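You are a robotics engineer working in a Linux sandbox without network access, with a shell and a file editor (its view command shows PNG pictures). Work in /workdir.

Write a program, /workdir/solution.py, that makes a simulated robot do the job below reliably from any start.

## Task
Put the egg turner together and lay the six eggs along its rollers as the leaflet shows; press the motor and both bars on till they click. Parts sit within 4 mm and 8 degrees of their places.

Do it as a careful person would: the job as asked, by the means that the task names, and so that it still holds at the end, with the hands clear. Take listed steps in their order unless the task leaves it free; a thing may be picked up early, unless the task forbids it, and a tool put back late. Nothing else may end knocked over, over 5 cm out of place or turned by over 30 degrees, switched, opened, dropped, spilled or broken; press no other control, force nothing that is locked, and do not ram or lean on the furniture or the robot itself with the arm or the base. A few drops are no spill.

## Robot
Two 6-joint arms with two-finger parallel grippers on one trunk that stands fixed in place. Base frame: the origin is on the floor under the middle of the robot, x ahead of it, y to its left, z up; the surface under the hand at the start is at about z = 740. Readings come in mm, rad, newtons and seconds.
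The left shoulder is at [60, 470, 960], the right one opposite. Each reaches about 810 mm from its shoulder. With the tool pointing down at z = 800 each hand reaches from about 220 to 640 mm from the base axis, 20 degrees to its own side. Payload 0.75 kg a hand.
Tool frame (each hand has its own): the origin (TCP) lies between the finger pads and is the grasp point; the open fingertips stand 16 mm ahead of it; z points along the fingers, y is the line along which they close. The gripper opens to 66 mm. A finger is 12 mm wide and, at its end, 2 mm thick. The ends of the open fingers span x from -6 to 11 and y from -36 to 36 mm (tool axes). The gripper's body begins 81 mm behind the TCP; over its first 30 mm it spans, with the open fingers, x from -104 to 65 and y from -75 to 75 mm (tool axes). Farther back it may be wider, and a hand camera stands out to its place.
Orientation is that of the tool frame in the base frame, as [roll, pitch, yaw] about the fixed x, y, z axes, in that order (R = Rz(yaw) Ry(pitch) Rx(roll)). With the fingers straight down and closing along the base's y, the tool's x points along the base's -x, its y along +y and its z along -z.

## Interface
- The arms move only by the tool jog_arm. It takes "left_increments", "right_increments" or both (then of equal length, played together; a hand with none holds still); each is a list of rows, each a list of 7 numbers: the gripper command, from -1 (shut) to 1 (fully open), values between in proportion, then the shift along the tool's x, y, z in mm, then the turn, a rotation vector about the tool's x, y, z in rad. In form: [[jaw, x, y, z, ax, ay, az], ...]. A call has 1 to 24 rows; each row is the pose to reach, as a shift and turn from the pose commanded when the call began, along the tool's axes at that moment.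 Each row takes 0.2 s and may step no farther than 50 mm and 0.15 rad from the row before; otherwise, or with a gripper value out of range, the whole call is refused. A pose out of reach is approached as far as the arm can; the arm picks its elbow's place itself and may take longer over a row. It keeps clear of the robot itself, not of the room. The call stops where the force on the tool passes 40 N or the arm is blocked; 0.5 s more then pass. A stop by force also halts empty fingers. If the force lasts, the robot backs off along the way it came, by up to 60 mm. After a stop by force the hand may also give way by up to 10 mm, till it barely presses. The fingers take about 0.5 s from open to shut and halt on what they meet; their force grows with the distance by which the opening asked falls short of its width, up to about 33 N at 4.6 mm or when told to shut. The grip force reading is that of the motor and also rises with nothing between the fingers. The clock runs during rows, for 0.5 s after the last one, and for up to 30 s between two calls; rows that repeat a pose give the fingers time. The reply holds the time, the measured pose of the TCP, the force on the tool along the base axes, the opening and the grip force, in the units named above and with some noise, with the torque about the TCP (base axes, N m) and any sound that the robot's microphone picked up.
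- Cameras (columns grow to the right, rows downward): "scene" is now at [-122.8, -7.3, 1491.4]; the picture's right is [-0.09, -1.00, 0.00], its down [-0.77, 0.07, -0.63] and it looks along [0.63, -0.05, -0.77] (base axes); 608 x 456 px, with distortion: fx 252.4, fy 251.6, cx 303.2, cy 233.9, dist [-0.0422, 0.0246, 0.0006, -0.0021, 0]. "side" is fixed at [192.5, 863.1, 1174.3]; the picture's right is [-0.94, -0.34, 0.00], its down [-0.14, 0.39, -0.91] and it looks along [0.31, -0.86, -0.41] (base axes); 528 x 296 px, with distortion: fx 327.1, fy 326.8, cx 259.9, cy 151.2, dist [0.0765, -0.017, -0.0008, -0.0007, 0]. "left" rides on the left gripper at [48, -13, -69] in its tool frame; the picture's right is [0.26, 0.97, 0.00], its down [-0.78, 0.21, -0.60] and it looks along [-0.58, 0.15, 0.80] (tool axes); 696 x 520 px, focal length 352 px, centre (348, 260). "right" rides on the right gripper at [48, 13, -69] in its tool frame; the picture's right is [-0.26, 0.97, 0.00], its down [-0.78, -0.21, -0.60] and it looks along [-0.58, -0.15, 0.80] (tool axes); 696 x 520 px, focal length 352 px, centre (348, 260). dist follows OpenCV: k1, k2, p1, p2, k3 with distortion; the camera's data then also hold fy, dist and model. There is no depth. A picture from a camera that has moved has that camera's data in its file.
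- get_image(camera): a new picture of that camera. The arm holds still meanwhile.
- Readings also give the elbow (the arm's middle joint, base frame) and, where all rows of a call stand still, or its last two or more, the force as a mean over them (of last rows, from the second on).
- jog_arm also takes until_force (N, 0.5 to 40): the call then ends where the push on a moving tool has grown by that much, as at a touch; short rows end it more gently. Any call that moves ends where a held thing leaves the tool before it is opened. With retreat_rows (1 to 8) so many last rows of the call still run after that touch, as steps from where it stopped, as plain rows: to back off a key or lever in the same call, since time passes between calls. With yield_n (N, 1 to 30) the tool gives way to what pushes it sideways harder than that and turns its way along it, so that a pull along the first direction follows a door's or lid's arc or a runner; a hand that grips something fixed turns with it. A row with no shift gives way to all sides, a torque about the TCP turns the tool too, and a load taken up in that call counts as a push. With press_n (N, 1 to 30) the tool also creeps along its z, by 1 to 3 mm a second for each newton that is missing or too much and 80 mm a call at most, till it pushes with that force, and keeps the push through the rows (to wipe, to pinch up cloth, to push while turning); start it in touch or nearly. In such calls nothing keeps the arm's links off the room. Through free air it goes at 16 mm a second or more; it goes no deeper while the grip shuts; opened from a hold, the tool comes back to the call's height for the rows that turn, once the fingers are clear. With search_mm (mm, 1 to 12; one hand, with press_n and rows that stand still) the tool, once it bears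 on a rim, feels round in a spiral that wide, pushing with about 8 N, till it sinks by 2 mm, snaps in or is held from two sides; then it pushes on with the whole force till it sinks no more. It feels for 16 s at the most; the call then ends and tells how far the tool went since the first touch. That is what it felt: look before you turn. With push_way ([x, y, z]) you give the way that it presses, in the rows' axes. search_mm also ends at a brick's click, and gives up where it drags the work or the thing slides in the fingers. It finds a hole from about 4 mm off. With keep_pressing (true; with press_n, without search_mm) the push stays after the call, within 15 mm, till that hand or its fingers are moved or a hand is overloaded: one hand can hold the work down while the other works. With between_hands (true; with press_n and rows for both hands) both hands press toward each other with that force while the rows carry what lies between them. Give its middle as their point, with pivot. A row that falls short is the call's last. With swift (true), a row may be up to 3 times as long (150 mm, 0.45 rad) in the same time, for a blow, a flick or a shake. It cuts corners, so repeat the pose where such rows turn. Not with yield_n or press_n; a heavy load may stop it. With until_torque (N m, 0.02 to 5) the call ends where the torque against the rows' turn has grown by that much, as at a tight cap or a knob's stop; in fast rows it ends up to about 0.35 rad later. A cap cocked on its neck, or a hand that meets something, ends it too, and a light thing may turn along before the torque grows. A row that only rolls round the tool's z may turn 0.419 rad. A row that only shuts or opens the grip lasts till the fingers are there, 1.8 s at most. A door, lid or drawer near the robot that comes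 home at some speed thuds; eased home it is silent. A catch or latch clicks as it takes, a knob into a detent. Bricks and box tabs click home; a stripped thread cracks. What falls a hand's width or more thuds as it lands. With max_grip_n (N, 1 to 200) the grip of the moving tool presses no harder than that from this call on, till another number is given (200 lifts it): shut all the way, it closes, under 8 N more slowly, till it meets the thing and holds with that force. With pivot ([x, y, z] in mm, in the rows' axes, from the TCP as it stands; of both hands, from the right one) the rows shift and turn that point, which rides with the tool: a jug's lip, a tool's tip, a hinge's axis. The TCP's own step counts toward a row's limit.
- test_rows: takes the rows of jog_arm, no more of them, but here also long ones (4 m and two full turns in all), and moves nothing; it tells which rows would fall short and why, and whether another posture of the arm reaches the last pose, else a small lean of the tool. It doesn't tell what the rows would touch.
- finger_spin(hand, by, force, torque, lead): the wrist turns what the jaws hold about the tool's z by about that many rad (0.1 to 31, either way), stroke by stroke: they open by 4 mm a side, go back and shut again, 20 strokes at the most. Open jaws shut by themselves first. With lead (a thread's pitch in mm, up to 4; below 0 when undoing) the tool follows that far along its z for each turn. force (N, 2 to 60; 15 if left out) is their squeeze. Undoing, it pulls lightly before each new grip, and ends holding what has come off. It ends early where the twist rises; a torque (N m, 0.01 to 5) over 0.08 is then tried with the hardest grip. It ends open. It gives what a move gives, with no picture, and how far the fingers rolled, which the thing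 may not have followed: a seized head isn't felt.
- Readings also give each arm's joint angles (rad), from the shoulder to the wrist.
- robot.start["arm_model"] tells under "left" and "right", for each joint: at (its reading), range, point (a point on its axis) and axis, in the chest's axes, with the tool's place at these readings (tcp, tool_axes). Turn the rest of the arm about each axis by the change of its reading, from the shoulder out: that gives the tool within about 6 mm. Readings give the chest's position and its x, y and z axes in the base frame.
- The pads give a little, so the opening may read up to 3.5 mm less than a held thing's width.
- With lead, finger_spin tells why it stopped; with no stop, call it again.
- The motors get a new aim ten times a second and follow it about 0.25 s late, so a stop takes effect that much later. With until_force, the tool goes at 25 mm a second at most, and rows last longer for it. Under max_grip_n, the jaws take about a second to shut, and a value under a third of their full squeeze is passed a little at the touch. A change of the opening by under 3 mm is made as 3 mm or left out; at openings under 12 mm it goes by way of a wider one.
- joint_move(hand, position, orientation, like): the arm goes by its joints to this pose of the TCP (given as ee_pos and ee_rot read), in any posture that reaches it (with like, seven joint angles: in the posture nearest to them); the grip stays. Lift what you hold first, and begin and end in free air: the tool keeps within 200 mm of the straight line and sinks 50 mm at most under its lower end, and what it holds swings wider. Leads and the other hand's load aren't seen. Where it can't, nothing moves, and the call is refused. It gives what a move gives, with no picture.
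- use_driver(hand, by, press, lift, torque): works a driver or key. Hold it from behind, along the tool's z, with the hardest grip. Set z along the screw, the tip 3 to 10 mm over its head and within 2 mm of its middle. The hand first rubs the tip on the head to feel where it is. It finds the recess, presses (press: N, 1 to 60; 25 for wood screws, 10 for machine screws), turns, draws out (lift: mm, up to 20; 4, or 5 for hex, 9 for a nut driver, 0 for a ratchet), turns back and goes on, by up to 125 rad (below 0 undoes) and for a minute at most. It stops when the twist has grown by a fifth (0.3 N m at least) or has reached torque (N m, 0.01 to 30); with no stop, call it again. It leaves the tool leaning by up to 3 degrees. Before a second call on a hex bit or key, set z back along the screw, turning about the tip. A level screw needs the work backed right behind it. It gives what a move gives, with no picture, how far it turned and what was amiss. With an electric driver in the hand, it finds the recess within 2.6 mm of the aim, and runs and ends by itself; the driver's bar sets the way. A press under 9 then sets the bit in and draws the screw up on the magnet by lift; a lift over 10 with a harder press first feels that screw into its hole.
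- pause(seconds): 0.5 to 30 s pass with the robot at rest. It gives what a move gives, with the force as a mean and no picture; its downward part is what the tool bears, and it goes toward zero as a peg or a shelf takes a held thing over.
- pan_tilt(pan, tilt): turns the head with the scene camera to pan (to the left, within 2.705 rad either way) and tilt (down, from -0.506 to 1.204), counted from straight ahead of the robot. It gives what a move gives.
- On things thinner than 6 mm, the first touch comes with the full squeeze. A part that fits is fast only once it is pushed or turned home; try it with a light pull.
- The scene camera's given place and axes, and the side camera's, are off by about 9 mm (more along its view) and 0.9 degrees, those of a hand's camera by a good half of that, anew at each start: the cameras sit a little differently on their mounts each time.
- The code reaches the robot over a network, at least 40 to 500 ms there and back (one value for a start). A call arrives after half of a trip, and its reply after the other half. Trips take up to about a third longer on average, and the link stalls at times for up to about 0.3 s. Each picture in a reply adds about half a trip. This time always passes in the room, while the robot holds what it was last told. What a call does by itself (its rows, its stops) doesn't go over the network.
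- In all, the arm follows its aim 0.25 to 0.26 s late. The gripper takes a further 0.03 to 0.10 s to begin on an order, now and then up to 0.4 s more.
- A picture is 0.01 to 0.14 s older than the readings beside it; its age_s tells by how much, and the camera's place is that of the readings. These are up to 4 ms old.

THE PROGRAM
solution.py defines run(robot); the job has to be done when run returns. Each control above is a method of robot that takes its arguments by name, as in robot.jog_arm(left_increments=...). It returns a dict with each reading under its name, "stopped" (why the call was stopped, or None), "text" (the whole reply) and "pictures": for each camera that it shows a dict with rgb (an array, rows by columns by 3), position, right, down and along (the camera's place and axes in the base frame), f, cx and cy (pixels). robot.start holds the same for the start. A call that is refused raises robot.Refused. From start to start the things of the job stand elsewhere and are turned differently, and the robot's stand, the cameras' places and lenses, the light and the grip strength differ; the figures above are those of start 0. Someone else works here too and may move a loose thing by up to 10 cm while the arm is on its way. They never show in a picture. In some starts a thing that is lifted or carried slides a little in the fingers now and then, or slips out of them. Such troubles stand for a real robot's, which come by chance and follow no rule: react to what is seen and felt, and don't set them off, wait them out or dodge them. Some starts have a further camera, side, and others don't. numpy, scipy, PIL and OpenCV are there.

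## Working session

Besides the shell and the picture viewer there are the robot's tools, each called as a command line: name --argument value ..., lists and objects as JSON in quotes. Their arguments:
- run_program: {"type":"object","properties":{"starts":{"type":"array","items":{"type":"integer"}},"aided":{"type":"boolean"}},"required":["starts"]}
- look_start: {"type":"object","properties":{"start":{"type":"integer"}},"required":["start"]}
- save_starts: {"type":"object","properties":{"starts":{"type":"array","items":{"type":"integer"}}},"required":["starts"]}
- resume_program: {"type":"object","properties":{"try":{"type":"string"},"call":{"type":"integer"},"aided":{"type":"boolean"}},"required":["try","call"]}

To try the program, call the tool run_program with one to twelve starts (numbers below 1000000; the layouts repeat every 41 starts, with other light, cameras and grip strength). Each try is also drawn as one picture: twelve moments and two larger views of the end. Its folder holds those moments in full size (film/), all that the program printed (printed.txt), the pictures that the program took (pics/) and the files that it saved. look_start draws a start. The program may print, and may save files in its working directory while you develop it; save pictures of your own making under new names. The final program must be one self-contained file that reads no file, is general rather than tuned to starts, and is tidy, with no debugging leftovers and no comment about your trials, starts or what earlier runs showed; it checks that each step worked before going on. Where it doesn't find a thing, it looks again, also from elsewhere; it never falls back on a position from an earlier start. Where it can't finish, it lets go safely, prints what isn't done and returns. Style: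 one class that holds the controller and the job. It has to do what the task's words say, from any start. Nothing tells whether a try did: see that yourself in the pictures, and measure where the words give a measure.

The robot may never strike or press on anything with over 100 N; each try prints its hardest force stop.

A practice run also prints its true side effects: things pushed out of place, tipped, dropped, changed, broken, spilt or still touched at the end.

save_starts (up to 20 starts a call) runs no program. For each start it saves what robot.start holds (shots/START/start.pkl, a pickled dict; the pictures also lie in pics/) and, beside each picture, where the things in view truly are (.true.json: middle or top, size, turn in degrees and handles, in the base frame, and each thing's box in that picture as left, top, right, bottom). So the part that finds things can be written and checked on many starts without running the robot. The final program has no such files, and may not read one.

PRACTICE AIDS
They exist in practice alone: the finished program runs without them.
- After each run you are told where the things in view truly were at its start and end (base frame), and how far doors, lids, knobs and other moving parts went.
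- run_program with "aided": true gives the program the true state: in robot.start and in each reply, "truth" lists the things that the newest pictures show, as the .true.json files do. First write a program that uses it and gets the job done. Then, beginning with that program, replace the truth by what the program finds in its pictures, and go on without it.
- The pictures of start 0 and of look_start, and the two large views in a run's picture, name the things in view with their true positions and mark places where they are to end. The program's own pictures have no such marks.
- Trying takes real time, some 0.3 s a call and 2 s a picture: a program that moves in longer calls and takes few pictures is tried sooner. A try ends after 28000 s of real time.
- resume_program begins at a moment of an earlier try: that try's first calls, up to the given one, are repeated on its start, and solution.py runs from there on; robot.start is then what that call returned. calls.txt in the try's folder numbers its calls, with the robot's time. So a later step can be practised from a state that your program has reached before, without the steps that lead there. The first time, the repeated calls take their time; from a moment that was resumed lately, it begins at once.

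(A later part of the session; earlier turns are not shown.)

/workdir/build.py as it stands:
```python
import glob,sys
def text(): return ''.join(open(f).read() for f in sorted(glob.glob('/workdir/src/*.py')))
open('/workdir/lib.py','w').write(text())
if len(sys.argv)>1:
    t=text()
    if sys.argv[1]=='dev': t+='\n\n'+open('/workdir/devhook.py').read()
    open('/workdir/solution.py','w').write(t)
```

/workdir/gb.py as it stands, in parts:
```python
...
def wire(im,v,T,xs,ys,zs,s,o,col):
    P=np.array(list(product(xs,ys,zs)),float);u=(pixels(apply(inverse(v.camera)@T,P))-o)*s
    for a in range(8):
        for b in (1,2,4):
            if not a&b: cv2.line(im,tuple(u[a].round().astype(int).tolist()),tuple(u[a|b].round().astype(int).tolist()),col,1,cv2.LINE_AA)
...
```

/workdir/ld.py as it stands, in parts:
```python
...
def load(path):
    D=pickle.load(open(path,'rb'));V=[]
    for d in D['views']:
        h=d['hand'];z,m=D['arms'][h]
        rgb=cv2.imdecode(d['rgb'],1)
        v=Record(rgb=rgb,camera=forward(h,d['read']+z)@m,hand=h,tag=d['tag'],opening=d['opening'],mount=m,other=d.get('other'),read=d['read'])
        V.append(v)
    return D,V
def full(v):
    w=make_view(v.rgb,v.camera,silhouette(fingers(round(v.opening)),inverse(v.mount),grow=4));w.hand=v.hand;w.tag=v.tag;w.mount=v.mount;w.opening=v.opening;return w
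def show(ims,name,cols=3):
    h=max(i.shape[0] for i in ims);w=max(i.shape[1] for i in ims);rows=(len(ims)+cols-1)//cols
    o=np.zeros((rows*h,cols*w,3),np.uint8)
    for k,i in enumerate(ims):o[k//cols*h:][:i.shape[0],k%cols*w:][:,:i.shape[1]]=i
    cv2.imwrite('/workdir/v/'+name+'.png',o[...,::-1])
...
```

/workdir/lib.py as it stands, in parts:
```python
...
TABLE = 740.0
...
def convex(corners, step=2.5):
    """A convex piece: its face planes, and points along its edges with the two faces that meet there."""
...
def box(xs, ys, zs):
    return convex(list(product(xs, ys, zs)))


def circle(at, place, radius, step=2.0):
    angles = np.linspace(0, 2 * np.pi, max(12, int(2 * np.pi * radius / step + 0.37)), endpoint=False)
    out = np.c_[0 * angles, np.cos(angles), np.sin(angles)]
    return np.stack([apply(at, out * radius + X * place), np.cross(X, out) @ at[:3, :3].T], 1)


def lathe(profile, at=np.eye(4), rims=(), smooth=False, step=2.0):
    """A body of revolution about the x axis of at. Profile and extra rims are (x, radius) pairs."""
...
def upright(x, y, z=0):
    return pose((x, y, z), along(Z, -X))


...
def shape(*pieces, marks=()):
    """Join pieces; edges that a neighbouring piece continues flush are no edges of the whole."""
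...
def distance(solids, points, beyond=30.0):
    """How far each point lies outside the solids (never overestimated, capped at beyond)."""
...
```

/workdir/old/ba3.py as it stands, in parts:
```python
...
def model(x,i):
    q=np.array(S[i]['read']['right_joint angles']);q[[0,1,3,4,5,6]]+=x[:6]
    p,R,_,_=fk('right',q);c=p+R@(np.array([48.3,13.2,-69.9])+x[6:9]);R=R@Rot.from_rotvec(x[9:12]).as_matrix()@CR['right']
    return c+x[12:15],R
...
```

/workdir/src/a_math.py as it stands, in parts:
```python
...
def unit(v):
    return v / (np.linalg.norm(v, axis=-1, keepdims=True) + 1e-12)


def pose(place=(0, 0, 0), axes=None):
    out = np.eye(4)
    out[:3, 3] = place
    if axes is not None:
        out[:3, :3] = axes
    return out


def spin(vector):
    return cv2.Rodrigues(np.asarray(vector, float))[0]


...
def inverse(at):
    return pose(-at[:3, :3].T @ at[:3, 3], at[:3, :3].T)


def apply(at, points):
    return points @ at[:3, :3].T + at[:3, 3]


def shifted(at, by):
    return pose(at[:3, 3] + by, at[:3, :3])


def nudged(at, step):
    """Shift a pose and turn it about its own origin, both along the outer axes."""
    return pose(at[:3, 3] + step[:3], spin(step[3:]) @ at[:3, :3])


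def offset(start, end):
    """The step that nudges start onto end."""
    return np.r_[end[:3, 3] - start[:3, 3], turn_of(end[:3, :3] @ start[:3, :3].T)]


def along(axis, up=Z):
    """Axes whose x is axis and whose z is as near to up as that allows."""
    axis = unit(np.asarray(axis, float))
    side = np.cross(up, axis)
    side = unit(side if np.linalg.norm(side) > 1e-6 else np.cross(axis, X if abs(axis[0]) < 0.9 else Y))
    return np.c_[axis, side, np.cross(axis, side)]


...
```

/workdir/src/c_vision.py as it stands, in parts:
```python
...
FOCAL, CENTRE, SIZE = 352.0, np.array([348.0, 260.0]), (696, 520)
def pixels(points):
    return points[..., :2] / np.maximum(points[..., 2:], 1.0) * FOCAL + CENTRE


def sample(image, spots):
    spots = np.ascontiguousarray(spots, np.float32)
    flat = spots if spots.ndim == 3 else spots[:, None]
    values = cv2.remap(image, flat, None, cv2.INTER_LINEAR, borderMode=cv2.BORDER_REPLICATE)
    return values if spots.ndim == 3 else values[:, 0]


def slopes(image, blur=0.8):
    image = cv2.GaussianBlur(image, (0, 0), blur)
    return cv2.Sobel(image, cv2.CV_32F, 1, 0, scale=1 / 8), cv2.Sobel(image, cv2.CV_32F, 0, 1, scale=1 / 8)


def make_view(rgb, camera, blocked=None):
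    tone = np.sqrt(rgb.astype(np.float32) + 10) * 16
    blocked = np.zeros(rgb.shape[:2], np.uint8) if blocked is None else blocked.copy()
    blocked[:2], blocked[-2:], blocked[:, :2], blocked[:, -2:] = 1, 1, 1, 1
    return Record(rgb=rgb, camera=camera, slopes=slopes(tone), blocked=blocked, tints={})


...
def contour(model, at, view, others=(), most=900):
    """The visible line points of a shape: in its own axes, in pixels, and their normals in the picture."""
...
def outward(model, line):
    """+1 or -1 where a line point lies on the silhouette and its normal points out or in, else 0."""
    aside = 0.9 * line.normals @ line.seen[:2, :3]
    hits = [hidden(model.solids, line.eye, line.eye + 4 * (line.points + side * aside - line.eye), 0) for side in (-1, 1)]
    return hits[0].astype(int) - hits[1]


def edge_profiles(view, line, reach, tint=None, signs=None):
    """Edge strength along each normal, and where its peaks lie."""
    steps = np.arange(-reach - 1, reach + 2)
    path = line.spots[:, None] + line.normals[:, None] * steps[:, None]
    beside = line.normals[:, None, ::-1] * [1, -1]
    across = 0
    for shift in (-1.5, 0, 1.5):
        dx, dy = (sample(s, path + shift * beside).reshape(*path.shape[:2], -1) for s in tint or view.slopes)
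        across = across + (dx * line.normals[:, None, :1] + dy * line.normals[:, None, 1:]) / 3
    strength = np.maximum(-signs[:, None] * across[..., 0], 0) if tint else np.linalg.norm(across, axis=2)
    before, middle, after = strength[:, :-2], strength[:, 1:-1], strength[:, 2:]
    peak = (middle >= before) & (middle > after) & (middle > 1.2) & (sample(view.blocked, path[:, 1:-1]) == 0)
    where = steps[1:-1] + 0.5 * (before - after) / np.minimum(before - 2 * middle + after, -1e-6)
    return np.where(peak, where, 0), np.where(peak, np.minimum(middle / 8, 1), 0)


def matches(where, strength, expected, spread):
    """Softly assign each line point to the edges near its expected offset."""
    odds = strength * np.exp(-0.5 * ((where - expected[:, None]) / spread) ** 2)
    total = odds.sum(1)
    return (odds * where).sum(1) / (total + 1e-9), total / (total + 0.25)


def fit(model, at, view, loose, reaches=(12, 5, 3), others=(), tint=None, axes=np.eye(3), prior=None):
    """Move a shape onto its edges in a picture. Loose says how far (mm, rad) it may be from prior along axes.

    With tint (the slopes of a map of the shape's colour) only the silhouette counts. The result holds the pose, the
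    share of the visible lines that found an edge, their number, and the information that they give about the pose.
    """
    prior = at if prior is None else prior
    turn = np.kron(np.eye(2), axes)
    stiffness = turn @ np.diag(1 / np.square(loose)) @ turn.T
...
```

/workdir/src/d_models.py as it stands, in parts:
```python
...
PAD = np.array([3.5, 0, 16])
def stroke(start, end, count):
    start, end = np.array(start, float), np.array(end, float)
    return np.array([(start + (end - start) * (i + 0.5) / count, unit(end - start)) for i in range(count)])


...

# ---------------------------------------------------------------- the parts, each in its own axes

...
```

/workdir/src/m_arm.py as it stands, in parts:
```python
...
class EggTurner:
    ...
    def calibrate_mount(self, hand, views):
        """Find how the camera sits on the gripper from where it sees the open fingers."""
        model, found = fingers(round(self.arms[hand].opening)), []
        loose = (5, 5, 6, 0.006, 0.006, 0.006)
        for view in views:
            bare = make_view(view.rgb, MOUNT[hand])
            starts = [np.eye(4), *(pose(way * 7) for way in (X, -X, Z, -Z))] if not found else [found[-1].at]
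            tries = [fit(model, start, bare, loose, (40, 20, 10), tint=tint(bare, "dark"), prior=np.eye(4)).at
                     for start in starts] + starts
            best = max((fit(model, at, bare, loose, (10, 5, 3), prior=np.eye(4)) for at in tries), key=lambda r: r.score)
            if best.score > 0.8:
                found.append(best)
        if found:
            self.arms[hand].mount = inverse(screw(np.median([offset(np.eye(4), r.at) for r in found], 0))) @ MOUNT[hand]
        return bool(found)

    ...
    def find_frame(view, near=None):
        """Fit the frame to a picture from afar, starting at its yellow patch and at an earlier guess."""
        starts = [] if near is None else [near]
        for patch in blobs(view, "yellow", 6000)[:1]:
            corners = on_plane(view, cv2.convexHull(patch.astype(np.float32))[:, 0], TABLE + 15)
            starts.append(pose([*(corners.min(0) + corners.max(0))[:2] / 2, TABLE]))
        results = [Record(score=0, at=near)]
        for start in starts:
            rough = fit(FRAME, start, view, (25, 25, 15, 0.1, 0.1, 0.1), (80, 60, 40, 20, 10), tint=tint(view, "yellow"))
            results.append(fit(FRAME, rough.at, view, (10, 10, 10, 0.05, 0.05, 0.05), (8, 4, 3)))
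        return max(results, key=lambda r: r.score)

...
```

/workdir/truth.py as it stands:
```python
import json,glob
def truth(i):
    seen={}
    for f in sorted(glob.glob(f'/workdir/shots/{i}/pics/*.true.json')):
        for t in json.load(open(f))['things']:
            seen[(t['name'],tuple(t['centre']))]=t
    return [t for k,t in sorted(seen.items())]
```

View /workdir/v/a.png

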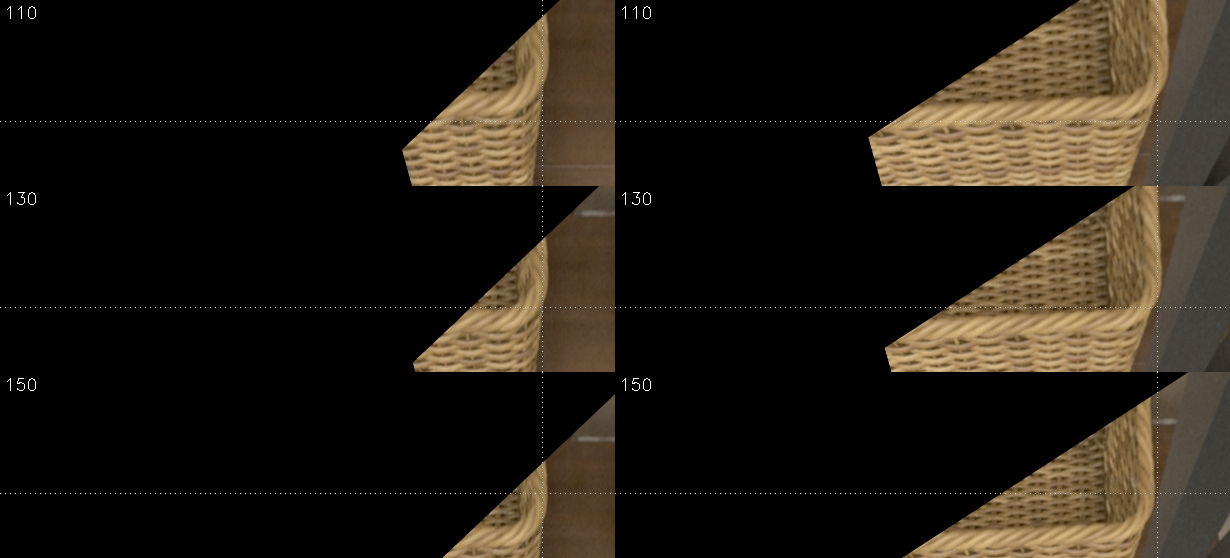

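```bash
cd /workdir && cp -r src old/src_v1
python - <<'E'
import re
p='/workdir/src/c_vision.py';s=open(p).read()
i=s.index('def fit(')
s=s[:i]+'''def fit(model, at, views, loose, reaches=(12, 5, 3), others=(), colour=None, axes=np.eye(3), prior=None):
    """Move a shape onto its edges in pictures. Loose says how far (mm, rad) it may be from prior along axes.

    With a colour, only the silhouette in that colour's map counts. The result holds the pose, the share of the
    visible lines that found an edge, their number, and the information that they give about the pose.
    """
    prior = at if prior is None else prior
    turn = np.kron(np.eye(2), axes)
    stiffness = turn @ np.diag(1 / np.square(loose)) @ turn.T
    result = Record(at=at, score=0.0, count=0, information=np.zeros((6, 6)))
    for reach in reaches:
        lines = []
        for view in views:
            line = contour(model, at, view, others, 900 // len(views))
            signs = outward(model, line) if colour and len(line.index) else np.ones(len(line.index))
            keep = signs != 0
            if keep.sum() >= 8:
                line = Record(points=line.points[keep], spots=line.spots[keep], normals=line.normals[keep])
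                profiles = edge_profiles(view, line, reach, colour and tint(view, colour), signs[keep])
                lines.append((line.points, line.spots, line.normals, np.tile(view.camera, (keep.sum(), 1, 1)), *profiles))
        if not lines:
            return result
        points, spots, normals, cameras, where, strength = map(np.concatenate, zip(*lines))
        for spread in np.geomspace(reach / 1.6, max(reach / 4, 0.8), 6):
            world = apply(at, points)
            ahead = np.einsum("nij,ni->nj", cameras[:, :3, :3], world - cameras[:, :3, 3])
            now = ((pixels(ahead) - spots) * normals).sum(1)
            target, weight = matches(where, strength, now, spread)
            push = np.c_[normals, -(normals * ahead[:, :2]).sum(1) / ahead[:, 2]] * FOCAL / ahead[:, 2:]
            push = np.einsum("nij,nj->ni", cameras[:, :3, :3], push)
            rates = np.c_[push, np.cross(world - at[:3, 3], push)]
            information = rates.T @ (rates * weight[:, None]) / (4 + spread ** 2)
            pull = rates.T @ (weight * (target - now)) / (4 + spread ** 2)
            at = nudged(at, np.linalg.solve(information + stiffness, 1.3 * pull + stiffness @ offset(at, prior)))
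        found = (strength * (np.abs(where - now[:, None]) < 1.3)).max(1)
        result = Record(at=at, score=np.minimum(found / 0.3, 1).mean(), count=len(found), information=information)
    return result
'''
s=s.replace('blocked=blocked, tints={})','blocked=blocked, maps={})').replace('def edge_profiles(view, line, reach, tint=None, signs=None):','def edge_profiles(view, line, reach, tinted=None, signs=None):').replace('for s in tint or view.slopes','for s in tinted or view.slopes').replace('0) if tint else np.linalg','0) if tinted else np.linalg')
open(p,'w').write(s)
p='/workdir/src/m_arm.py';s=open(p).read()
s=s.replace('fit(model, start, bare, loose, (40, 20, 10), tint=tint(bare, "dark")','fit(model, start, [bare], loose, (40, 20, 10), colour="finger"').replace('fit(model, at, bare,','fit(model, at, [bare],')
s=s.replace('fit(FRAME, start, view,','fit(FRAME, start, [view],').replace('tint=tint(view, "yellow")','colour="yellow"').replace('fit(FRAME, rough.at, view,','fit(FRAME, rough.at, [view],')
open(p,'w').write(s)
p='/workdir/src/d_models.py';s=open(p).read()
s=s[:s.index('# ---------------------------------------------------------------- the parts')]+'''def wire(corners, step):
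    """Points along the lines between every two of some corners."""
    corners = np.array(corners, float)
    return np.concatenate([np.linspace(a, b, int(np.linalg.norm(b - a) / step) + 2)
                           for k, a in enumerate(corners) for b in corners[:k]])


def finger_points():
    """Points on the finger on the +y side when shut: close together on its end, farther apart on the rest."""
    def ring(back):
        return [(3.5 + side * (5 + 0.28 * back), y, 16 - back) for side in (-1, 0, 1) for y in (0.1 * back, 1.6 + 0.45 * back)]

    end = [point for back in (0, 2, 4.5, 7.5, 11, 15, 19, 24, 29) for point in ring(back)]
    end += [(x, y, 16) for x in (1, 6) for y in (0, 1.6)]
    rest = [point for back in range(35, 72, 7) for point in ring(back)]
    return np.array(end), np.r_[rest, [(x, 28, z) for x in (-26, -13, 0, 13, 26) for z in (-56, -66)]]


FINGER_END, FINGER_REST = finger_points()
BODY = np.concatenate([*(wire([(x, -75, z), (x, 75, z)], 11) for x in (-24, 22) for z in (-74, -105)),
                       *(wire([(-24, y, z), (22, y, z)], 12) for y in (-75, 75) for z in (-74, -90, -105)),
                       *(wire([(x, -28, z), (x, 28, z)], 12) for x, z in ((44, -64), (65, -74), (62, -92), (-60, -105),
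                                                                       (-92, -93), (-106, -105), (-106, -135))),
                       circle(upright(0, 0), -160, 48, 25)[:, 0]])


# ---------------------------------------------------------------- the parts, each in its own axes

FLOOR, AXLE_HEIGHT, WALL_HEIGHT, GEAR_LINE = 8.0, 28.0, 36.0, 58.4
SLOTS = -70.0 + 28 * np.arange(7)
MOTOR_SLOT = -98.0
TUBE = (95.2, 74.2)
FAR_PEGS = ((GEAR_LINE, -122.2, 44.3), (GEAR_LINE, 122.2, 44.3))
NEAR_PEGS = ((-104.3, -91.2, 36.5), (-104.3, 119.2, 36.5))


def wall(x, ends, slots):
    cuts = [ends[0], *(y + side for y in slots for side in (-4.45, 4.45)), ends[1]]
    xs = (x - 3.08, x + 3.08)
    return [box(xs, ends, (FLOOR, 24)), *(box(xs, cuts[k:k + 2], (24, WALL_HEIGHT)) for k in range(0, len(cuts), 2))]


def build_frame():
    pieces = [box((-115.2, 115), (-132.1, 132.1), (0, FLOOR)), *wall(-103.25, (-91, 119), SLOTS[::2]),
              *wall(GEAR_LINE - 10, (-115.2, 115.2), SLOTS), *wall(GEAR_LINE + 10, (-115.2, 115.2), [MOTOR_SLOT, *SLOTS])]
    for x, y, z in FAR_PEGS + NEAR_PEGS:
        pieces += [box((x - 7.85, x + 7.85), (y - 7, y + 7), (FLOOR, z)),
                   lathe([(0, 3.8), (9.8, 3.8), (11.3, 2.3)], upright(x, y, z))]
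    pieces.append(lathe([(FLOOR, 10), (34, 10)], upright(*TUBE), rims=[(34, 6.2), (32.1, 4.3)]))
    pieces += [box(xs, ys, (FLOOR, 13.6)) for xs, ys in (((71.5, 113.6), (-124.3, -120.5)), ((71.5, 113.6), (-75.5, -71.7)),
                                                        ((109.8, 113.6), (-124.3, -71.7)))]
    return shape(*pieces)


def build_holders():
    """The roller rack, the gear rack, the egg board and the thermometer's stand, which are screwed down as a set."""
    pieces = [box((-124.7, 67.9), (175.2, 375.4), (0, FLOOR)), box((102.2, 142.6), (185.8, 366.2), (0, FLOOR)),
              box((-35, 113), (-372.4, -168.4), (0, FLOOR)), box((-137, -85), (-346.2, -294.2), (0, FLOOR)),
              lathe([(FLOOR, 10.9), (34, 10.9)], upright(-111, -320.2), rims=[(34, 4.9)])]
    for x in (-110.6, 41, 61.1):
        pieces += wall(x, (179.1, 371.5), 203.3 + 48 * np.arange(4))
    for x in (112.4, 132.4):
        pieces += wall(x, (200, 352), (218, 276, 334))
    pieces += [box((x - 20, x + 20), (y - 2.5, y + 2.5), (FLOOR, 12.5)) for x in (0, 78) for y in -353.3 + 33.15 * np.arange(6)]
    return shape(*pieces)


def rod(start, end, radius, **options):
    return lathe([(start, radius), (end, radius)], **options)


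def build_roller():
    flanges = (-73.6, -8.05, 57.6)
    feet = [(x + side * 1.5, 14.4) for x in flanges for side in (-1, 1)][1:-1]
    return shape(rod(-90, -75.1, 3.97), rod(59.1, 90.3, 3.97), rod(-73.6, 57.6, 14.1, smooth=True, rims=feet),
                 rod(70.6, 81.6, 15), *(rod(x - 1.48, x + 1.48, 18) for x in flanges))


def build_motor():
    body = convex([(x * (17 - cut), y * (22 - cut), z) for x in (-1, 1) for y in (-1, 1) for cut, z in ((0, 0), (0, 40), (2, 42))])
    label = [(-9.1, -15.1, 42), (9.1, -15.1, 42), (9.1, 15.1, 42), (-9.1, 15.1, 42)]
    shaft = pose((0, 0, 20))
    return shape(body, rod(-39.4, -28.7, 14.8, at=shaft), rod(-28.7, -17, 2.9, at=shaft, smooth=True),
                 marks=[stroke(label[k - 1], label[k], 14) for k in range(4)])


def build_bar(half_width, pegs):
    holes = (pegs[1][1] - pegs[0][1]) / 2
    half_length = holes + (10 if half_width > 10 else 8)
    return shape(box((-half_width, half_width), (-half_length, half_length), (0, 14.6)),
                 marks=[circle(upright(0, side * holes), 14.6, 4.1) for side in (-1, 1)])


def build_egg():
    """The pointed end lies toward +x."""
    angles = np.linspace(0.06, np.pi - 0.06, 21)
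    x = -np.cos(angles)
    return shape(lathe(np.c_[26.5 * x, 19.85 * np.sin(angles) * (1 - 0.16 * x + 0.04 * x * x)], smooth=True))


FRAME, HOLDERS = build_frame(), build_holders()
'''
open(p,'w').write(s)
E
cat > src/e_colour.py <<'E'


# ---------------------------------------------------------------- colour maps (0 to 1)

def ramp(value, low, high):
    return np.clip((value - low) / (high - low), 0, 1)


PLAIN_COLOURS = {
    "finger": lambda r, g, b: np.exp(-(np.maximum(r, np.maximum(g, b)) / 58) ** 2),
    "yellow": lambda r, g, b: ramp(1 - b / g, 0.45, 0.6) * ramp(g / r, 0.55, 0.65) * ramp(r / g, 0.8, 0.9),
    "red": lambda r, g, b: ramp(r / g, 1.8, 2.4) * ramp(b / g, 0.55, 0.68),
    "green": lambda r, g, b: ramp(g / r, 1.1, 1.25) * ramp(g / b, 1.0, 1.1),
    "blue": lambda r, g, b: ramp(b / r, 1.2, 1.45) * ramp(b / g, 1.05, 1.2),
}
# These go by the logarithms of brightness, red over green and blue over green, each compared with the table's.
TABLE_COLOURS = {
    "white": lambda light, red, blue: ramp(blue - red, 0.28, 0.45) * ramp(blue - red, 0.9, 0.75) * ramp(light, 0, 0.45),
    "black": lambda light, red, blue: ramp(blue - red, 0.2, 0.4) * ramp(blue - red, 0.9, 0.75),
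    "shell": lambda light, red, blue: ramp(red - blue, 0.04, 0.17) * ramp(red, 0.45, 0.3) * ramp(red, -0.04, 0.04)
    * ramp(light, -0.1, 0.25),
    "wood": lambda light, red, blue: ramp(light, 0.2, 0.5) * ramp(blue, 0.14, 0.04) * ramp(blue, -0.55, -0.35)
    * ramp(red, 0.04, -0.04) * ramp(red, -0.4, -0.25),
}


def table_colour(view, shades):
    """The shades of the bare table: the darker part of all that is brown, seen steeply and in front of the robot."""
    spots = np.mgrid[4:SIZE[0]:8, 4:SIZE[1]:8].reshape(2, -1).T
    ground = on_plane(view, spots, TABLE)
    found = shades[spots[:, 1], spots[:, 0]]
    found = found[(view.blocked[spots[:, 1], spots[:, 0]] == 0) & (np.abs(ground[:, 0] - 480) < 240)
                  & (unit(view.camera[:3, 3] - ground)[:, 2] > 0.55)
                  & (np.abs(found[:, 1] - 0.33) < 0.17) & (np.abs(found[:, 2] + 0.36) < 0.2)]
    if len(found) < 30:
        return np.array([4.3, 0.32, -0.36], np.float32)
    return np.median(found[found[:, 0] <= np.percentile(found[:, 0], 30) + 0.4], 0)


def colour_map(view, name):
    if name not in view.maps:
        red, green, blue = cv2.split(cv2.GaussianBlur(view.rgb.astype(np.float32), (0, 0), 0.8) + 4)
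        if name in PLAIN_COLOURS:
            view.maps[name] = PLAIN_COLOURS[name](red, green, blue)
        else:
            shades = np.log(np.dstack([green, red / green, blue / green]))
            view.maps[name] = TABLE_COLOURS[name](*cv2.split(shades - table_colour(view, shades)))
    return view.maps[name]


def tint(view, name):
    """The slopes of a colour's map."""
    if (name, "slopes") not in view.maps:
        view.maps[name, "slopes"] = slopes(colour_map(view, name) * 100, 1.2)
    return view.maps[name, "slopes"]


def blobs(view, name, least):
    """Pixel lists of the patches of a colour, largest first."""
    mask = ((colour_map(view, name) > 0.5) & (view.blocked == 0)).astype(np.uint8)
    count, labels, stats, _ = cv2.connectedComponentsWithStats(mask)
    order = [k for k in np.argsort(-stats[:, 4]) if k and stats[k, 4] >= least]
    return [np.argwhere(labels == k)[:, ::-1].astype(float) for k in order]


def on_plane(view, spots, height):
    rays = np.concatenate([(spots - CENTRE) / FOCAL, np.ones_like(spots[..., :1])], -1) @ view.camera[:3, :3].T
    return view.camera[:3, 3] + rays * (height - view.camera[2, 3]) / np.minimum(rays[..., 2:], -0.05)
E
cat > src/f_kinds.py <<'E'


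# ---------------------------------------------------------------- the kinds of part and how to take them

def pitched(degrees):
    return spin(Y * np.radians(degrees))


def grips(point, closing, leans, depth, width, cost=0.0, lean_cost=0.0, pointing=-Z):
    """Grasps whose fingertips reach depth beyond point, leaning about the closing line, with the camera either side."""
    found = []
    for lean, side in product(leans, (-1, 1)):
        ahead, across = spin(closing * np.radians(lean)) @ pointing, side * closing
        axes = np.c_[np.cross(across, ahead), across, ahead]
        found.append(Record(at=pose(point + ahead * depth - axes @ PAD, axes), width=width,
                            cost=cost + lean_cost * (lean / 30) ** 2))
    return found


def kind(name, model, colour, seats, grasps, rests, engage, most_drop, **options):
    """Rests are the poses in which a part lies on the table. It meets its seat from engage mm above it."""
    defaults = dict(round=False, flip=None, force=200, clicks=False, least_drop=0.5, yaw_step=30, middle=np.zeros(3))
    own = Record(name=name, model=model, colour=colour, seats=seats, grasps=grasps, rests=rests, engage=engage,
                 most_drop=most_drop, **{**defaults, **options})
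    rolls = [pose(axes=spin(X * roll)) for roll in np.radians(np.arange(0, 360, 7.5) if own.round else [0])]
    own.turns = np.array(rolls + ([own.flip @ roll for roll in rolls] if own.flip is not None else []))
    return own


HALF_TURN = pose(axes=spin(Z * np.pi))
IDLER = kind(
    "idler gear", shape(rod(-13.3, 13.3, 3.85), rod(-5.4, 5.4, 14.7)), "red",
    seats=[pose((GEAR_LINE, y, AXLE_HEIGHT)) for y in SLOTS[1::2]],
    grasps=grips(np.zeros(3), X, [0], -5.5, 11) + grips(np.zeros(3), Y, range(-50, 51, 10), 2.5, 27, 0.8, 0.1),
    rests=[pose(Z * 13.4), pose(Z * 12.4, pitched(49))], engage=23, most_drop=13, round=True, flip=HALF_TURN, yaw_step=20)
ROLLER = kind(
    "roller", build_roller(), "white",
    seats=[pose((GEAR_LINE - 76.1, y, AXLE_HEIGHT)) for y in SLOTS[::2]],
    grasps=[grasp for x, leans in ((10, [0]), (-26, [0]), (18, [-15, 15]), (-34, [-15, 15]), (25, [-30, 30]),
                                   (-41, [-30, 30]), (38, [0]), (-54, [0]))
            for grasp in grips(X * x, Y, leans, 5, 28, (x / 45) ** 2, 0.3)],
    rests=[pose(Z * 18), pose(Z * AXLE_HEIGHT)], engage=24, most_drop=8, round=True, yaw_step=5)
MOTOR = kind(
    "motor", build_motor(), "black",
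    seats=[pose((91.8, MOTOR_SLOT, FLOOR))],
    grasps=grips(Z * 29, Y, range(-40, 41, 10), 4, 44, 0, 0.2) + grips(Z * 34, X, range(-30, 31, 10), 2, 34, 0.8, 0.2),
    rests=[pose()], engage=29, most_drop=2, clicks=True, yaw_step=20, middle=Z * 25)
GEAR_BAR, FRONT_BAR = (kind(
    name, build_bar(half_width, pegs), colour,
    seats=[pose(np.mean(pegs, 0))],
    grasps=[grasp for y in (0, -20, 20, -40, 40, -56, 56) for lean in range(-40, 41, 10)
            for grasp in grips(np.array([0, y, 4.5 + abs(lean) / 12]), X, [lean], 0, 2 * half_width, (y / 35) ** 2, 0.2)],
    rests=[pose()], engage=12, most_drop=2, flip=HALF_TURN, clicks=True, yaw_step=4, middle=Z * 10)
    for name, half_width, pegs, colour in (("wide bar", 15, FAR_PEGS, "green"), ("narrow bar", 8.1, NEAR_PEGS, "blue")))
THERMOMETER = kind(
    "thermometer", shape(rod(-25, 0, 3.9), lathe([(0, 19.8), (11, 19.8), (12, 19)])), "white",
    seats=[upright(*TUBE, 34)],
    grasps=grips(X * 6, Y, range(0, 181, 10), 3.5, 40, pointing=-X),
    rests=[upright(0, 0, 25), pose(Z * 12, pitched(90)), pose(Z * 20), pose(Z * 16.8, pitched(-33))],
    engage=26, most_drop=14, round=True, middle=X * 6)
EGG = kind(
    "egg", build_egg(), "shell",
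    seats=[pose((x, y, 47)) for x in (7.3, -58.4) for y in SLOTS[1::2]],
    grasps=grips(X * -3, Y, range(-50, 51, 10), 4, 40, 0, 0.3),
    rests=[pose(Z * 19.8)], engage=14, most_drop=6, round=True, force=9, least_drop=1.5)
KINDS = (IDLER, ROLLER, MOTOR, GEAR_BAR, FRONT_BAR, THERMOMETER, EGG)
FRAME_KIND = kind("frame", FRAME, "yellow", [], [], [pose()], 0, 0, yaw_step=5, middle=Z * FLOOR)
HOLDERS_KIND = kind("holders", HOLDERS, "wood", [], [], [pose()], 0, 0, yaw_step=360, middle=Z * FLOOR)


def upturned(own, at):
    """Of the poses that a round part shows alike, the one whose z is nearest to up."""
    return pose(at[:3, 3], along(at[:3, 0], Z if abs(at[2, 0]) < 0.95 else -X)) if own.round else at


def misfit(own, at, goal):
    """The step from a part's pose to the nearest pose that looks like the goal."""
    steps = [offset(at, end) for end in ([goal] if own.flip is None else [goal, goal @ own.flip])]
    if own.round:
        ways = [goal[:3, 0]] if own.flip is None else [goal[:3, 0], -goal[:3, 0]]
        steps = [np.r_[steps[0][:3], unit(np.cross(at[:3, 0], way)) * np.arccos(np.clip(at[:3, 0] @ way, -1, 1))] for way in ways]
    return min(steps, key=lambda step: np.linalg.norm(step[3:]))
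E
cat > src/g_ground.py <<'E'


# ---------------------------------------------------------------- the table seen from above

CORNER, EXTENT = np.array([120.0, -950.0]), (800, 1900)
CELL = 2.0
CELLS = np.mgrid[:EXTENT[0]:CELL, :EXTENT[1]:CELL].transpose(1, 2, 0) + CORNER


def footprint(model, at, size=CELLS.shape[:2], corner=CORNER):
    mask = np.zeros(size, np.uint8)
    for hull in model.hulls:
        polygon = cv2.convexHull(((apply(at, hull)[:, :2] - corner) / CELL)[:, ::-1].astype(np.float32))
        cv2.fillConvexPoly(mask, np.round(polygon * 8).astype(np.int32), 1, shift=3)
    return mask


def disc(radius):
    return cv2.getStructuringElement(cv2.MORPH_ELLIPSE if radius < 12 else cv2.MORPH_RECT, (2 * radius + 1,) * 2)


def mosaic(views, colour, height):
    """How much each place on a level plane shows a colour, in the views that look down on it most steeply."""
    places = np.dstack([CELLS, np.full(CELLS.shape[:2], height)]).astype(np.float32)
    total, weights = 0, 0.004
    for view in views:
        ahead = apply(inverse(view.camera).astype(np.float32), places)
        spots = pixels(ahead)
        steep = (view.camera[2, 3] - height) / np.linalg.norm(ahead, axis=2)
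        weight = (sample(view.blocked, spots) == 0) * steep ** 8
        total, weights = total + weight * sample(colour_map(view, colour), spots), weights + weight
    return (total / weights).astype(np.float32)


def tall_things(views, beyond):
    """The height of what stands at the back of the table: the leaning leaflet and the basket."""
    heights = np.zeros(CELLS.shape[:2], np.float32)
    for colour, blur, overhang, slope, top in (("white", 1, 1, 1.9, 330), ("wood", 4, 7, 100, 135)):
        mask = ((cv2.GaussianBlur(mosaic(views, colour, TABLE), (0, 0), blur) > 0.5 / blur ** 0.7)
                & (CELLS[..., 0] > beyond)).astype(np.uint8)
        closed = cv2.morphologyEx(mask, cv2.MORPH_CLOSE, disc(2))
        outlines = cv2.findContours(closed, cv2.RETR_EXTERNAL, cv2.CHAIN_APPROX_SIMPLE)[0]
        solid = cv2.morphologyEx(cv2.drawContours(mask * 0, outlines, -1, 1, -1), cv2.MORPH_OPEN, disc(11))
        for outer in cv2.findContours(solid, cv2.RETR_EXTERNAL, cv2.CHAIN_APPROX_SIMPLE)[0]:
            if cv2.contourArea(outer) > 2500:
                body = cv2.dilate(cv2.fillConvexPoly(mask * 0, cv2.convexHull(outer), 1), disc(overhang))
                heights = np.maximum(heights, np.minimum(body.cumsum(0) * CELL * slope, top) * body.any(0))
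    return heights.astype(np.float32)


def top_of(model, at):
    """The upper side of a shape on a millimetre grid: (slices, heights) for each of its pieces."""
    back = inverse(at)
    for hull, faces in zip(model.hulls, model.solids.faces):
        corners = apply(at, hull)[:, :2] - CORNER
        low, high = np.maximum(corners.min(0).astype(int), 0), np.minimum(corners.max(0).astype(int) + 2, EXTENT)
        if (high > low).all():
            faces = faces[faces[:, 3] > -999] @ back
            places = np.mgrid[low[0]:high[0], low[1]:high[1]].transpose(1, 2, 0) + CORNER
            rises = np.where(np.abs(faces[:, 2]) < 1e-4, 1e-4, faces[:, 2])
            levels = -(places @ faces[:, :2].T + faces[:, 3] - 0.05) / rises
            top, bottom = levels[..., rises > 0].min(2), levels[..., rises < 0].max(2)
            yield np.s_[low[0]:high[0], low[1]:high[1]], np.where(top >= bottom, top, 0)


class Ground:
    """The height of everything on the table; what is above it can be reached and left straight up."""

    def __init__(self, tall, things):
        heights = cv2.resize(tall, EXTENT[::-1], interpolation=cv2.INTER_NEAREST) + np.float32(TABLE)
        for thing in things:
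            if thing.drawn is None or thing.drawn[0] is not thing.at:
                thing.drawn = thing.at, list(top_of(thing.kind.model, thing.at))
            for cells, top in thing.drawn[1]:
                heights[cells] = np.maximum(heights[cells], top)
        self.maps = {0: heights}

    def under(self, places, margin):
        if margin not in self.maps:
            self.maps[margin] = cv2.dilate(self.maps[0], disc(margin))
        cells = np.clip((places[..., :2] - CORNER + 0.5).astype(int), 0, np.array(EXTENT) - 1)
        return self.maps[margin][cells[..., 0], cells[..., 1]]

    def lift(self, poses, points, margin):
        """How far each pose must rise for its points to pass over all that is within margin of them."""
        places = points @ poses[:, :3, :3].transpose(0, 2, 1) + poses[:, None, :3, 3]
        return (self.under(places, margin) - places[..., 2]).max(1)


# ---------------------------------------------------------------- finding things

def thing_of(own, at):
    return Record(kind=own, at=at, drawn=None, failures=0, pressed=False)


def best_views(views, own, at, most=3):
    """The views that show the most of a thing, and the most steeply."""
    points = apply(at, own.model.corners[::max(1, len(own.model.corners) // 60)])

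    def worth(view):
        ahead = apply(inverse(view.camera), points)
        free = (sample(view.blocked, pixels(ahead)) == 0) & (ahead[:, 2] > 10)
        return free.mean() ** 2 * unit(view.camera[:3, 3] - at[:3, 3])[2] ** 3

    ranked = sorted(((worth(view), k) for k, view in enumerate(views)), reverse=True)
    return [views[k] for value, k in ranked[:most] if value > 0.25 * ranked[0][0] and value > 0]


def near(things, own, at):
    """The shapes and poses of the things that may hide parts of this one."""
    size = np.linalg.norm(own.model.corners, axis=1).max()
    return [(other.kind.model, other.at) for other in things
            if distance(other.kind.model.solids, apply(inverse(other.at), at[None, :3, 3]), size + 30)[0] < size + 25]


def identify(own, guesses, views, others):
    """Fit a part from each of several guessed poses, and keep the best."""
    loose = (8, 8, 7, 0.03, 0.05, 0.3)
    scale = 350 / np.linalg.norm(views[0].camera[:3, 3] - guesses[0][:3, 3])
    results = []
    for guess in guesses:
        axes = along(guess[:3, 0] * [1, 1, 0] + 1e-6 * X)
        rough = fit(own.model, guess, views[:2], loose, (int(9 * scale), int(4 * scale)), others, own.colour, axes)
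        results.append((fit(own.model, rough.at, views[:2], loose, (4,), others, axes=axes, prior=guess), guess, axes))
    results.sort(key=lambda entry: -entry[0].score)
    loose = (10, 10, 10, 0.05, 0.15, 0.4)
    finer = [fit(own.model, result.at, views, loose, (5, 3, 3), others, axes=axes, prior=guess)
             for result, guess, axes in results[:3]]
    return max(finer, key=lambda result: result.score)


def lying(own):
    """All the ways in which a part may lie, with its middle over the origin."""
    yaws = np.radians(np.arange(0, 360, own.yaw_step))
    poses = [pose(axes=spin(Z * yaw)) @ rest for rest in own.rests
             for yaw in (yaws[:1] if own.round and abs(rest[2, 0]) > 0.99 else
                         yaws[yaws < np.pi] if own.flip is not None and abs(rest[2, 0]) < 0.01 else yaws)]
    return [shifted(at, apply(at, own.middle) * [-1, -1, 0] + Z * TABLE) for at in poses]


def search(own, wanted, views, things, allowed):
    """Find up to wanted parts of a kind: by their outline in the mosaic of their colour, then by their edges."""
    poses = lying(own)
    heights = [apply(at, own.middle)[2] for at in poses]
    mosaics = {height: mosaic(views, own.colour, height + 3) for height in set(np.round(heights))}
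    half = int(np.linalg.norm(own.model.corners, axis=1).max() / CELL) + 8
    taken = sum((footprint(thing.kind.model, thing.at) for thing in things if thing.kind.seats), np.zeros(allowed.shape)) > 0
    scores = []
    for at, height in zip(poses, np.round(heights)):
        inside = footprint(own.model, at, (2 * half + 1,) * 2, -half * CELL)
        ring = cv2.dilate(inside, disc(5)) - cv2.dilate(inside, disc(1))
        score = cv2.filter2D(mosaics[height] * ~taken, -1, inside / inside.sum() - 0.7 * ring / ring.sum())
        scores.append(np.clip(score * 250, 0, 255).astype(np.uint8))
    scores = np.array(scores)
    peaks, found = scores.max(0) * allowed, []
    for _ in range(wanted + 5):
        row, column = np.unravel_index(peaks.argmax(), peaks.shape)
        if len(found) == wanted or peaks[row, column] < 50:
            break
        low = np.maximum([row - 5, column - 5], 0)
        window = scores[:, low[0]:row + 6, low[1]:column + 6]
        tops = window.max((1, 2))
        guesses = [shifted(poses[k], [*CELLS[tuple(low + np.unravel_index(window[k].argmax(), window[k].shape))], 0])
                   for k in np.argsort(-tops.astype(int))[:8 if half > 40 else 28] if tops[k] > 0.6 * tops.max()]
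        seeing = best_views(views, own, guesses[0], 3 if half < 100 else 8)
        result = identify(own, guesses, seeing, near(things + found, own, guesses[0])) if seeing else None
        at = guesses[0]
        if result and result.score > 0.6:
            at = upturned(own, result.at)
            found.append(thing_of(own, at))
            found[-1].note = (peaks[row, column], result.score)
        else:
            REJECTS.append((own.name, at[:3, 3], peaks[row, column], result and result.score))
        peaks[cv2.dilate(footprint(own.model, at), disc(7)) > 0] = 0
    return found
REJECTS = []
E
python build.py
cat > dt.py <<'E'
from ld import *
from truth import truth
import sys,lib
SETS=[('011',s) for s in (0,4,7,9,14,19,26,29)]+[('010',2),('010',15)]
def detect(run,s,verbose=True):
    D,V=load(f'runs/{run}_start{s}/data.pkl');S=[full(v) for v in V if v.tag=='survey'];f=D['frame'];f[2,3]-=.4
    for v in S: v.camera[2,3]-=.4
    f[2,3]=740
    t0=time.time();tall=tall_things(S,f[0,3]+170)
    things=[thing_of(FRAME_KIND,f)];allowed=(tall<10)&(CELLS[...,0]>f[0,3]-235)&(abs(CELLS[...,1]-f[1,3])<680)
    things+=search(HOLDERS_KIND,1,S,things,allowed)
    for k in (GEAR_BAR,FRONT_BAR,ROLLER,EGG,IDLER,MOTOR,THERMOMETER): things+=search(k,len(k.seats),S,things,allowed)
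    off=f[:3,3]-[466 if f[0,3]>440 else 416,round(f[1,3]/50)*50,740];T=truth(s);out=[]
    for t in things[1:]:
        c=apply(t.at,np.array({'motor':(-11,0,21),'thermometer':(-6.5,0,0),'wide bar':(0,0,7.5)}.get(t.kind.name,(0,0,0))))-off
        b=min(T,key=lambda u:np.linalg.norm(c-u['centre']));d=c-b['centre']
        dy=(np.degrees(np.arctan2(t.at[1,0],t.at[0,0]))-b['yaw']-90+180)%360-180
        out.append('%s[%d %.2f|%s %d p%d]'%(t.kind.name[:3],*t.note,'' if t.kind.name in('holders','narrow bar') else ','.join('%d'%x for x in d.round()),dy,np.degrees(np.arcsin(t.at[2,0]))))
    print(s,len(things),'%.0fs'%(time.time()-t0),*out,'\n   REJ',[(n,p.round()[:2].tolist(),int(a),round(float(b or 0),2)) for n,p,a,b in lib.REJECTS]);lib.REJECTS.clear()
    pickle.dump(([(t.kind.name,t.at) for t in things],tall),open(f'v/scene{s}.pkl','wb'))
    return S,things,tall
if __name__=='__main__':
    ims=[]
    for run,s in SETS:
        if len(sys.argv)>1 and str(s) not in sys.argv[1:]: continue
        S,things,tall=detect(run,s);g=Ground(tall,things).maps[0]
        ims.append(cv2.resize(cv2.applyColorMap(np.clip((g-740)*3,0,255).astype(np.uint8),cv2.COLORMAP_TURBO)[::-1,::-1][:,250:-250],None,fx=.45,fy=.45))
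    show(ims,'a',3)
E
python dt.py 0 14 15
```

```text
0 19 14s hol[96 0.71| 1 p0] wid[223 0.66|-2,2,0 179 p0] nar[222 0.99| 0 p0] rol[208 0.74|1,1,0 -1 p0] rol[207 0.76|1,2,0 0 p0] rol[203 0.77|2,1,1 0 p0] rol[199 0.80|0,2,1 0 p0] egg[205 0.94|-2,-3,1 -150 p-13] egg[201 1.00|-3,-4,-3 -4 p-4] egg[196 0.98|-3,-3,-1 -2 p4] egg[177 0.96|-4,-1,1 0 p-4] egg[171 0.94|-6,-1,-1 0 p0] egg[169 0.96|-3,0,0 -2 p0] idl[220 0.70|1,0,2 1 p1] idl[219 0.77|2,-2,-3 -1 p-1] idl[210 0.78|1,0,0 -1 p0] mot[174 0.84|-6,2,1 0 p1] the[228 0.84|-4,1,1 -109 p86] 
   REJ []
14 19 13s hol[144 0.67| 6 p0] wid[231 0.97|-1,1,1 179 p0] nar[219 0.99| 167 p0] rol[205 0.81|-2,0,1 0 p0] rol[203 0.83|-2,1,1 0 p0] rol[198 0.81|-2,0,2 0 p0] rol[191 0.84|-3,1,0 179 p0] egg[205 0.82|2,0,-2 -2 p2] egg[201 0.73|2,0,-1 -1 p2] egg[201 1.00|2,-1,0 -2 p-4] egg[198 1.00|5,0,-3 -1 p0] egg[170 0.92|3,1,-2 -3 p0] egg[153 1.00|1,1,-5 -13 p-3] idl[211 0.77|-2,-1,0 -179 p0] idl[208 0.68|-2,0,1 179 p-1] idl[203 0.83|-3,0,0 177 p-2] mot[167 0.91|0,2,-1 0 p0] the[215 0.82|2,2,-22 -176 p87] 
   REJ []
15 18 15s hol[128 0.76| 177 p0] wid[216 0.88|-1,-1,1 0 p0] nar[211 0.82| 9 p-1] rol[213 0.87|-2,0,2 0 p0] rol[213 0.85|-4,0,1 0 p-3] rol[212 0.89|-3,0,2 0 p0] rol[210 0.91|-2,0,2 0 p0] egg[204 0.86|-6,0,-1 -176 p10] egg[186 0.87|-1,0,0 -30 p-7] egg[176 0.93|-1,-1,0 0 p1] egg[153 1.00|-3,0,0 1 p-8] egg[146 0.62|-1,-2,2 169 p3] egg[80 0.78|-5,-1,-2 -1 p-1] idl[220 0.72|0,1,0 -179 p-1] idl[207 0.83|-3,1,3 -6 p-46] idl[177 0.85|-3,-1,3 0 p1] mot[177 0.61|-5,-1,1 0 p0] 
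   REJ [('thermometer', [680.0, -104.0], 153, 0.36), ('thermometer', [682.0, -39.0], 147, 0.44), ('thermometer', [688.0, -222.0], 147, 0.51), ('thermometer', [692.0, -314.0], 146, 0.5), ('thermometer', [690.0, -272.0], 145, 0.57), ('thermometer', [698.0, -361.0], 139, 0.56)]
```

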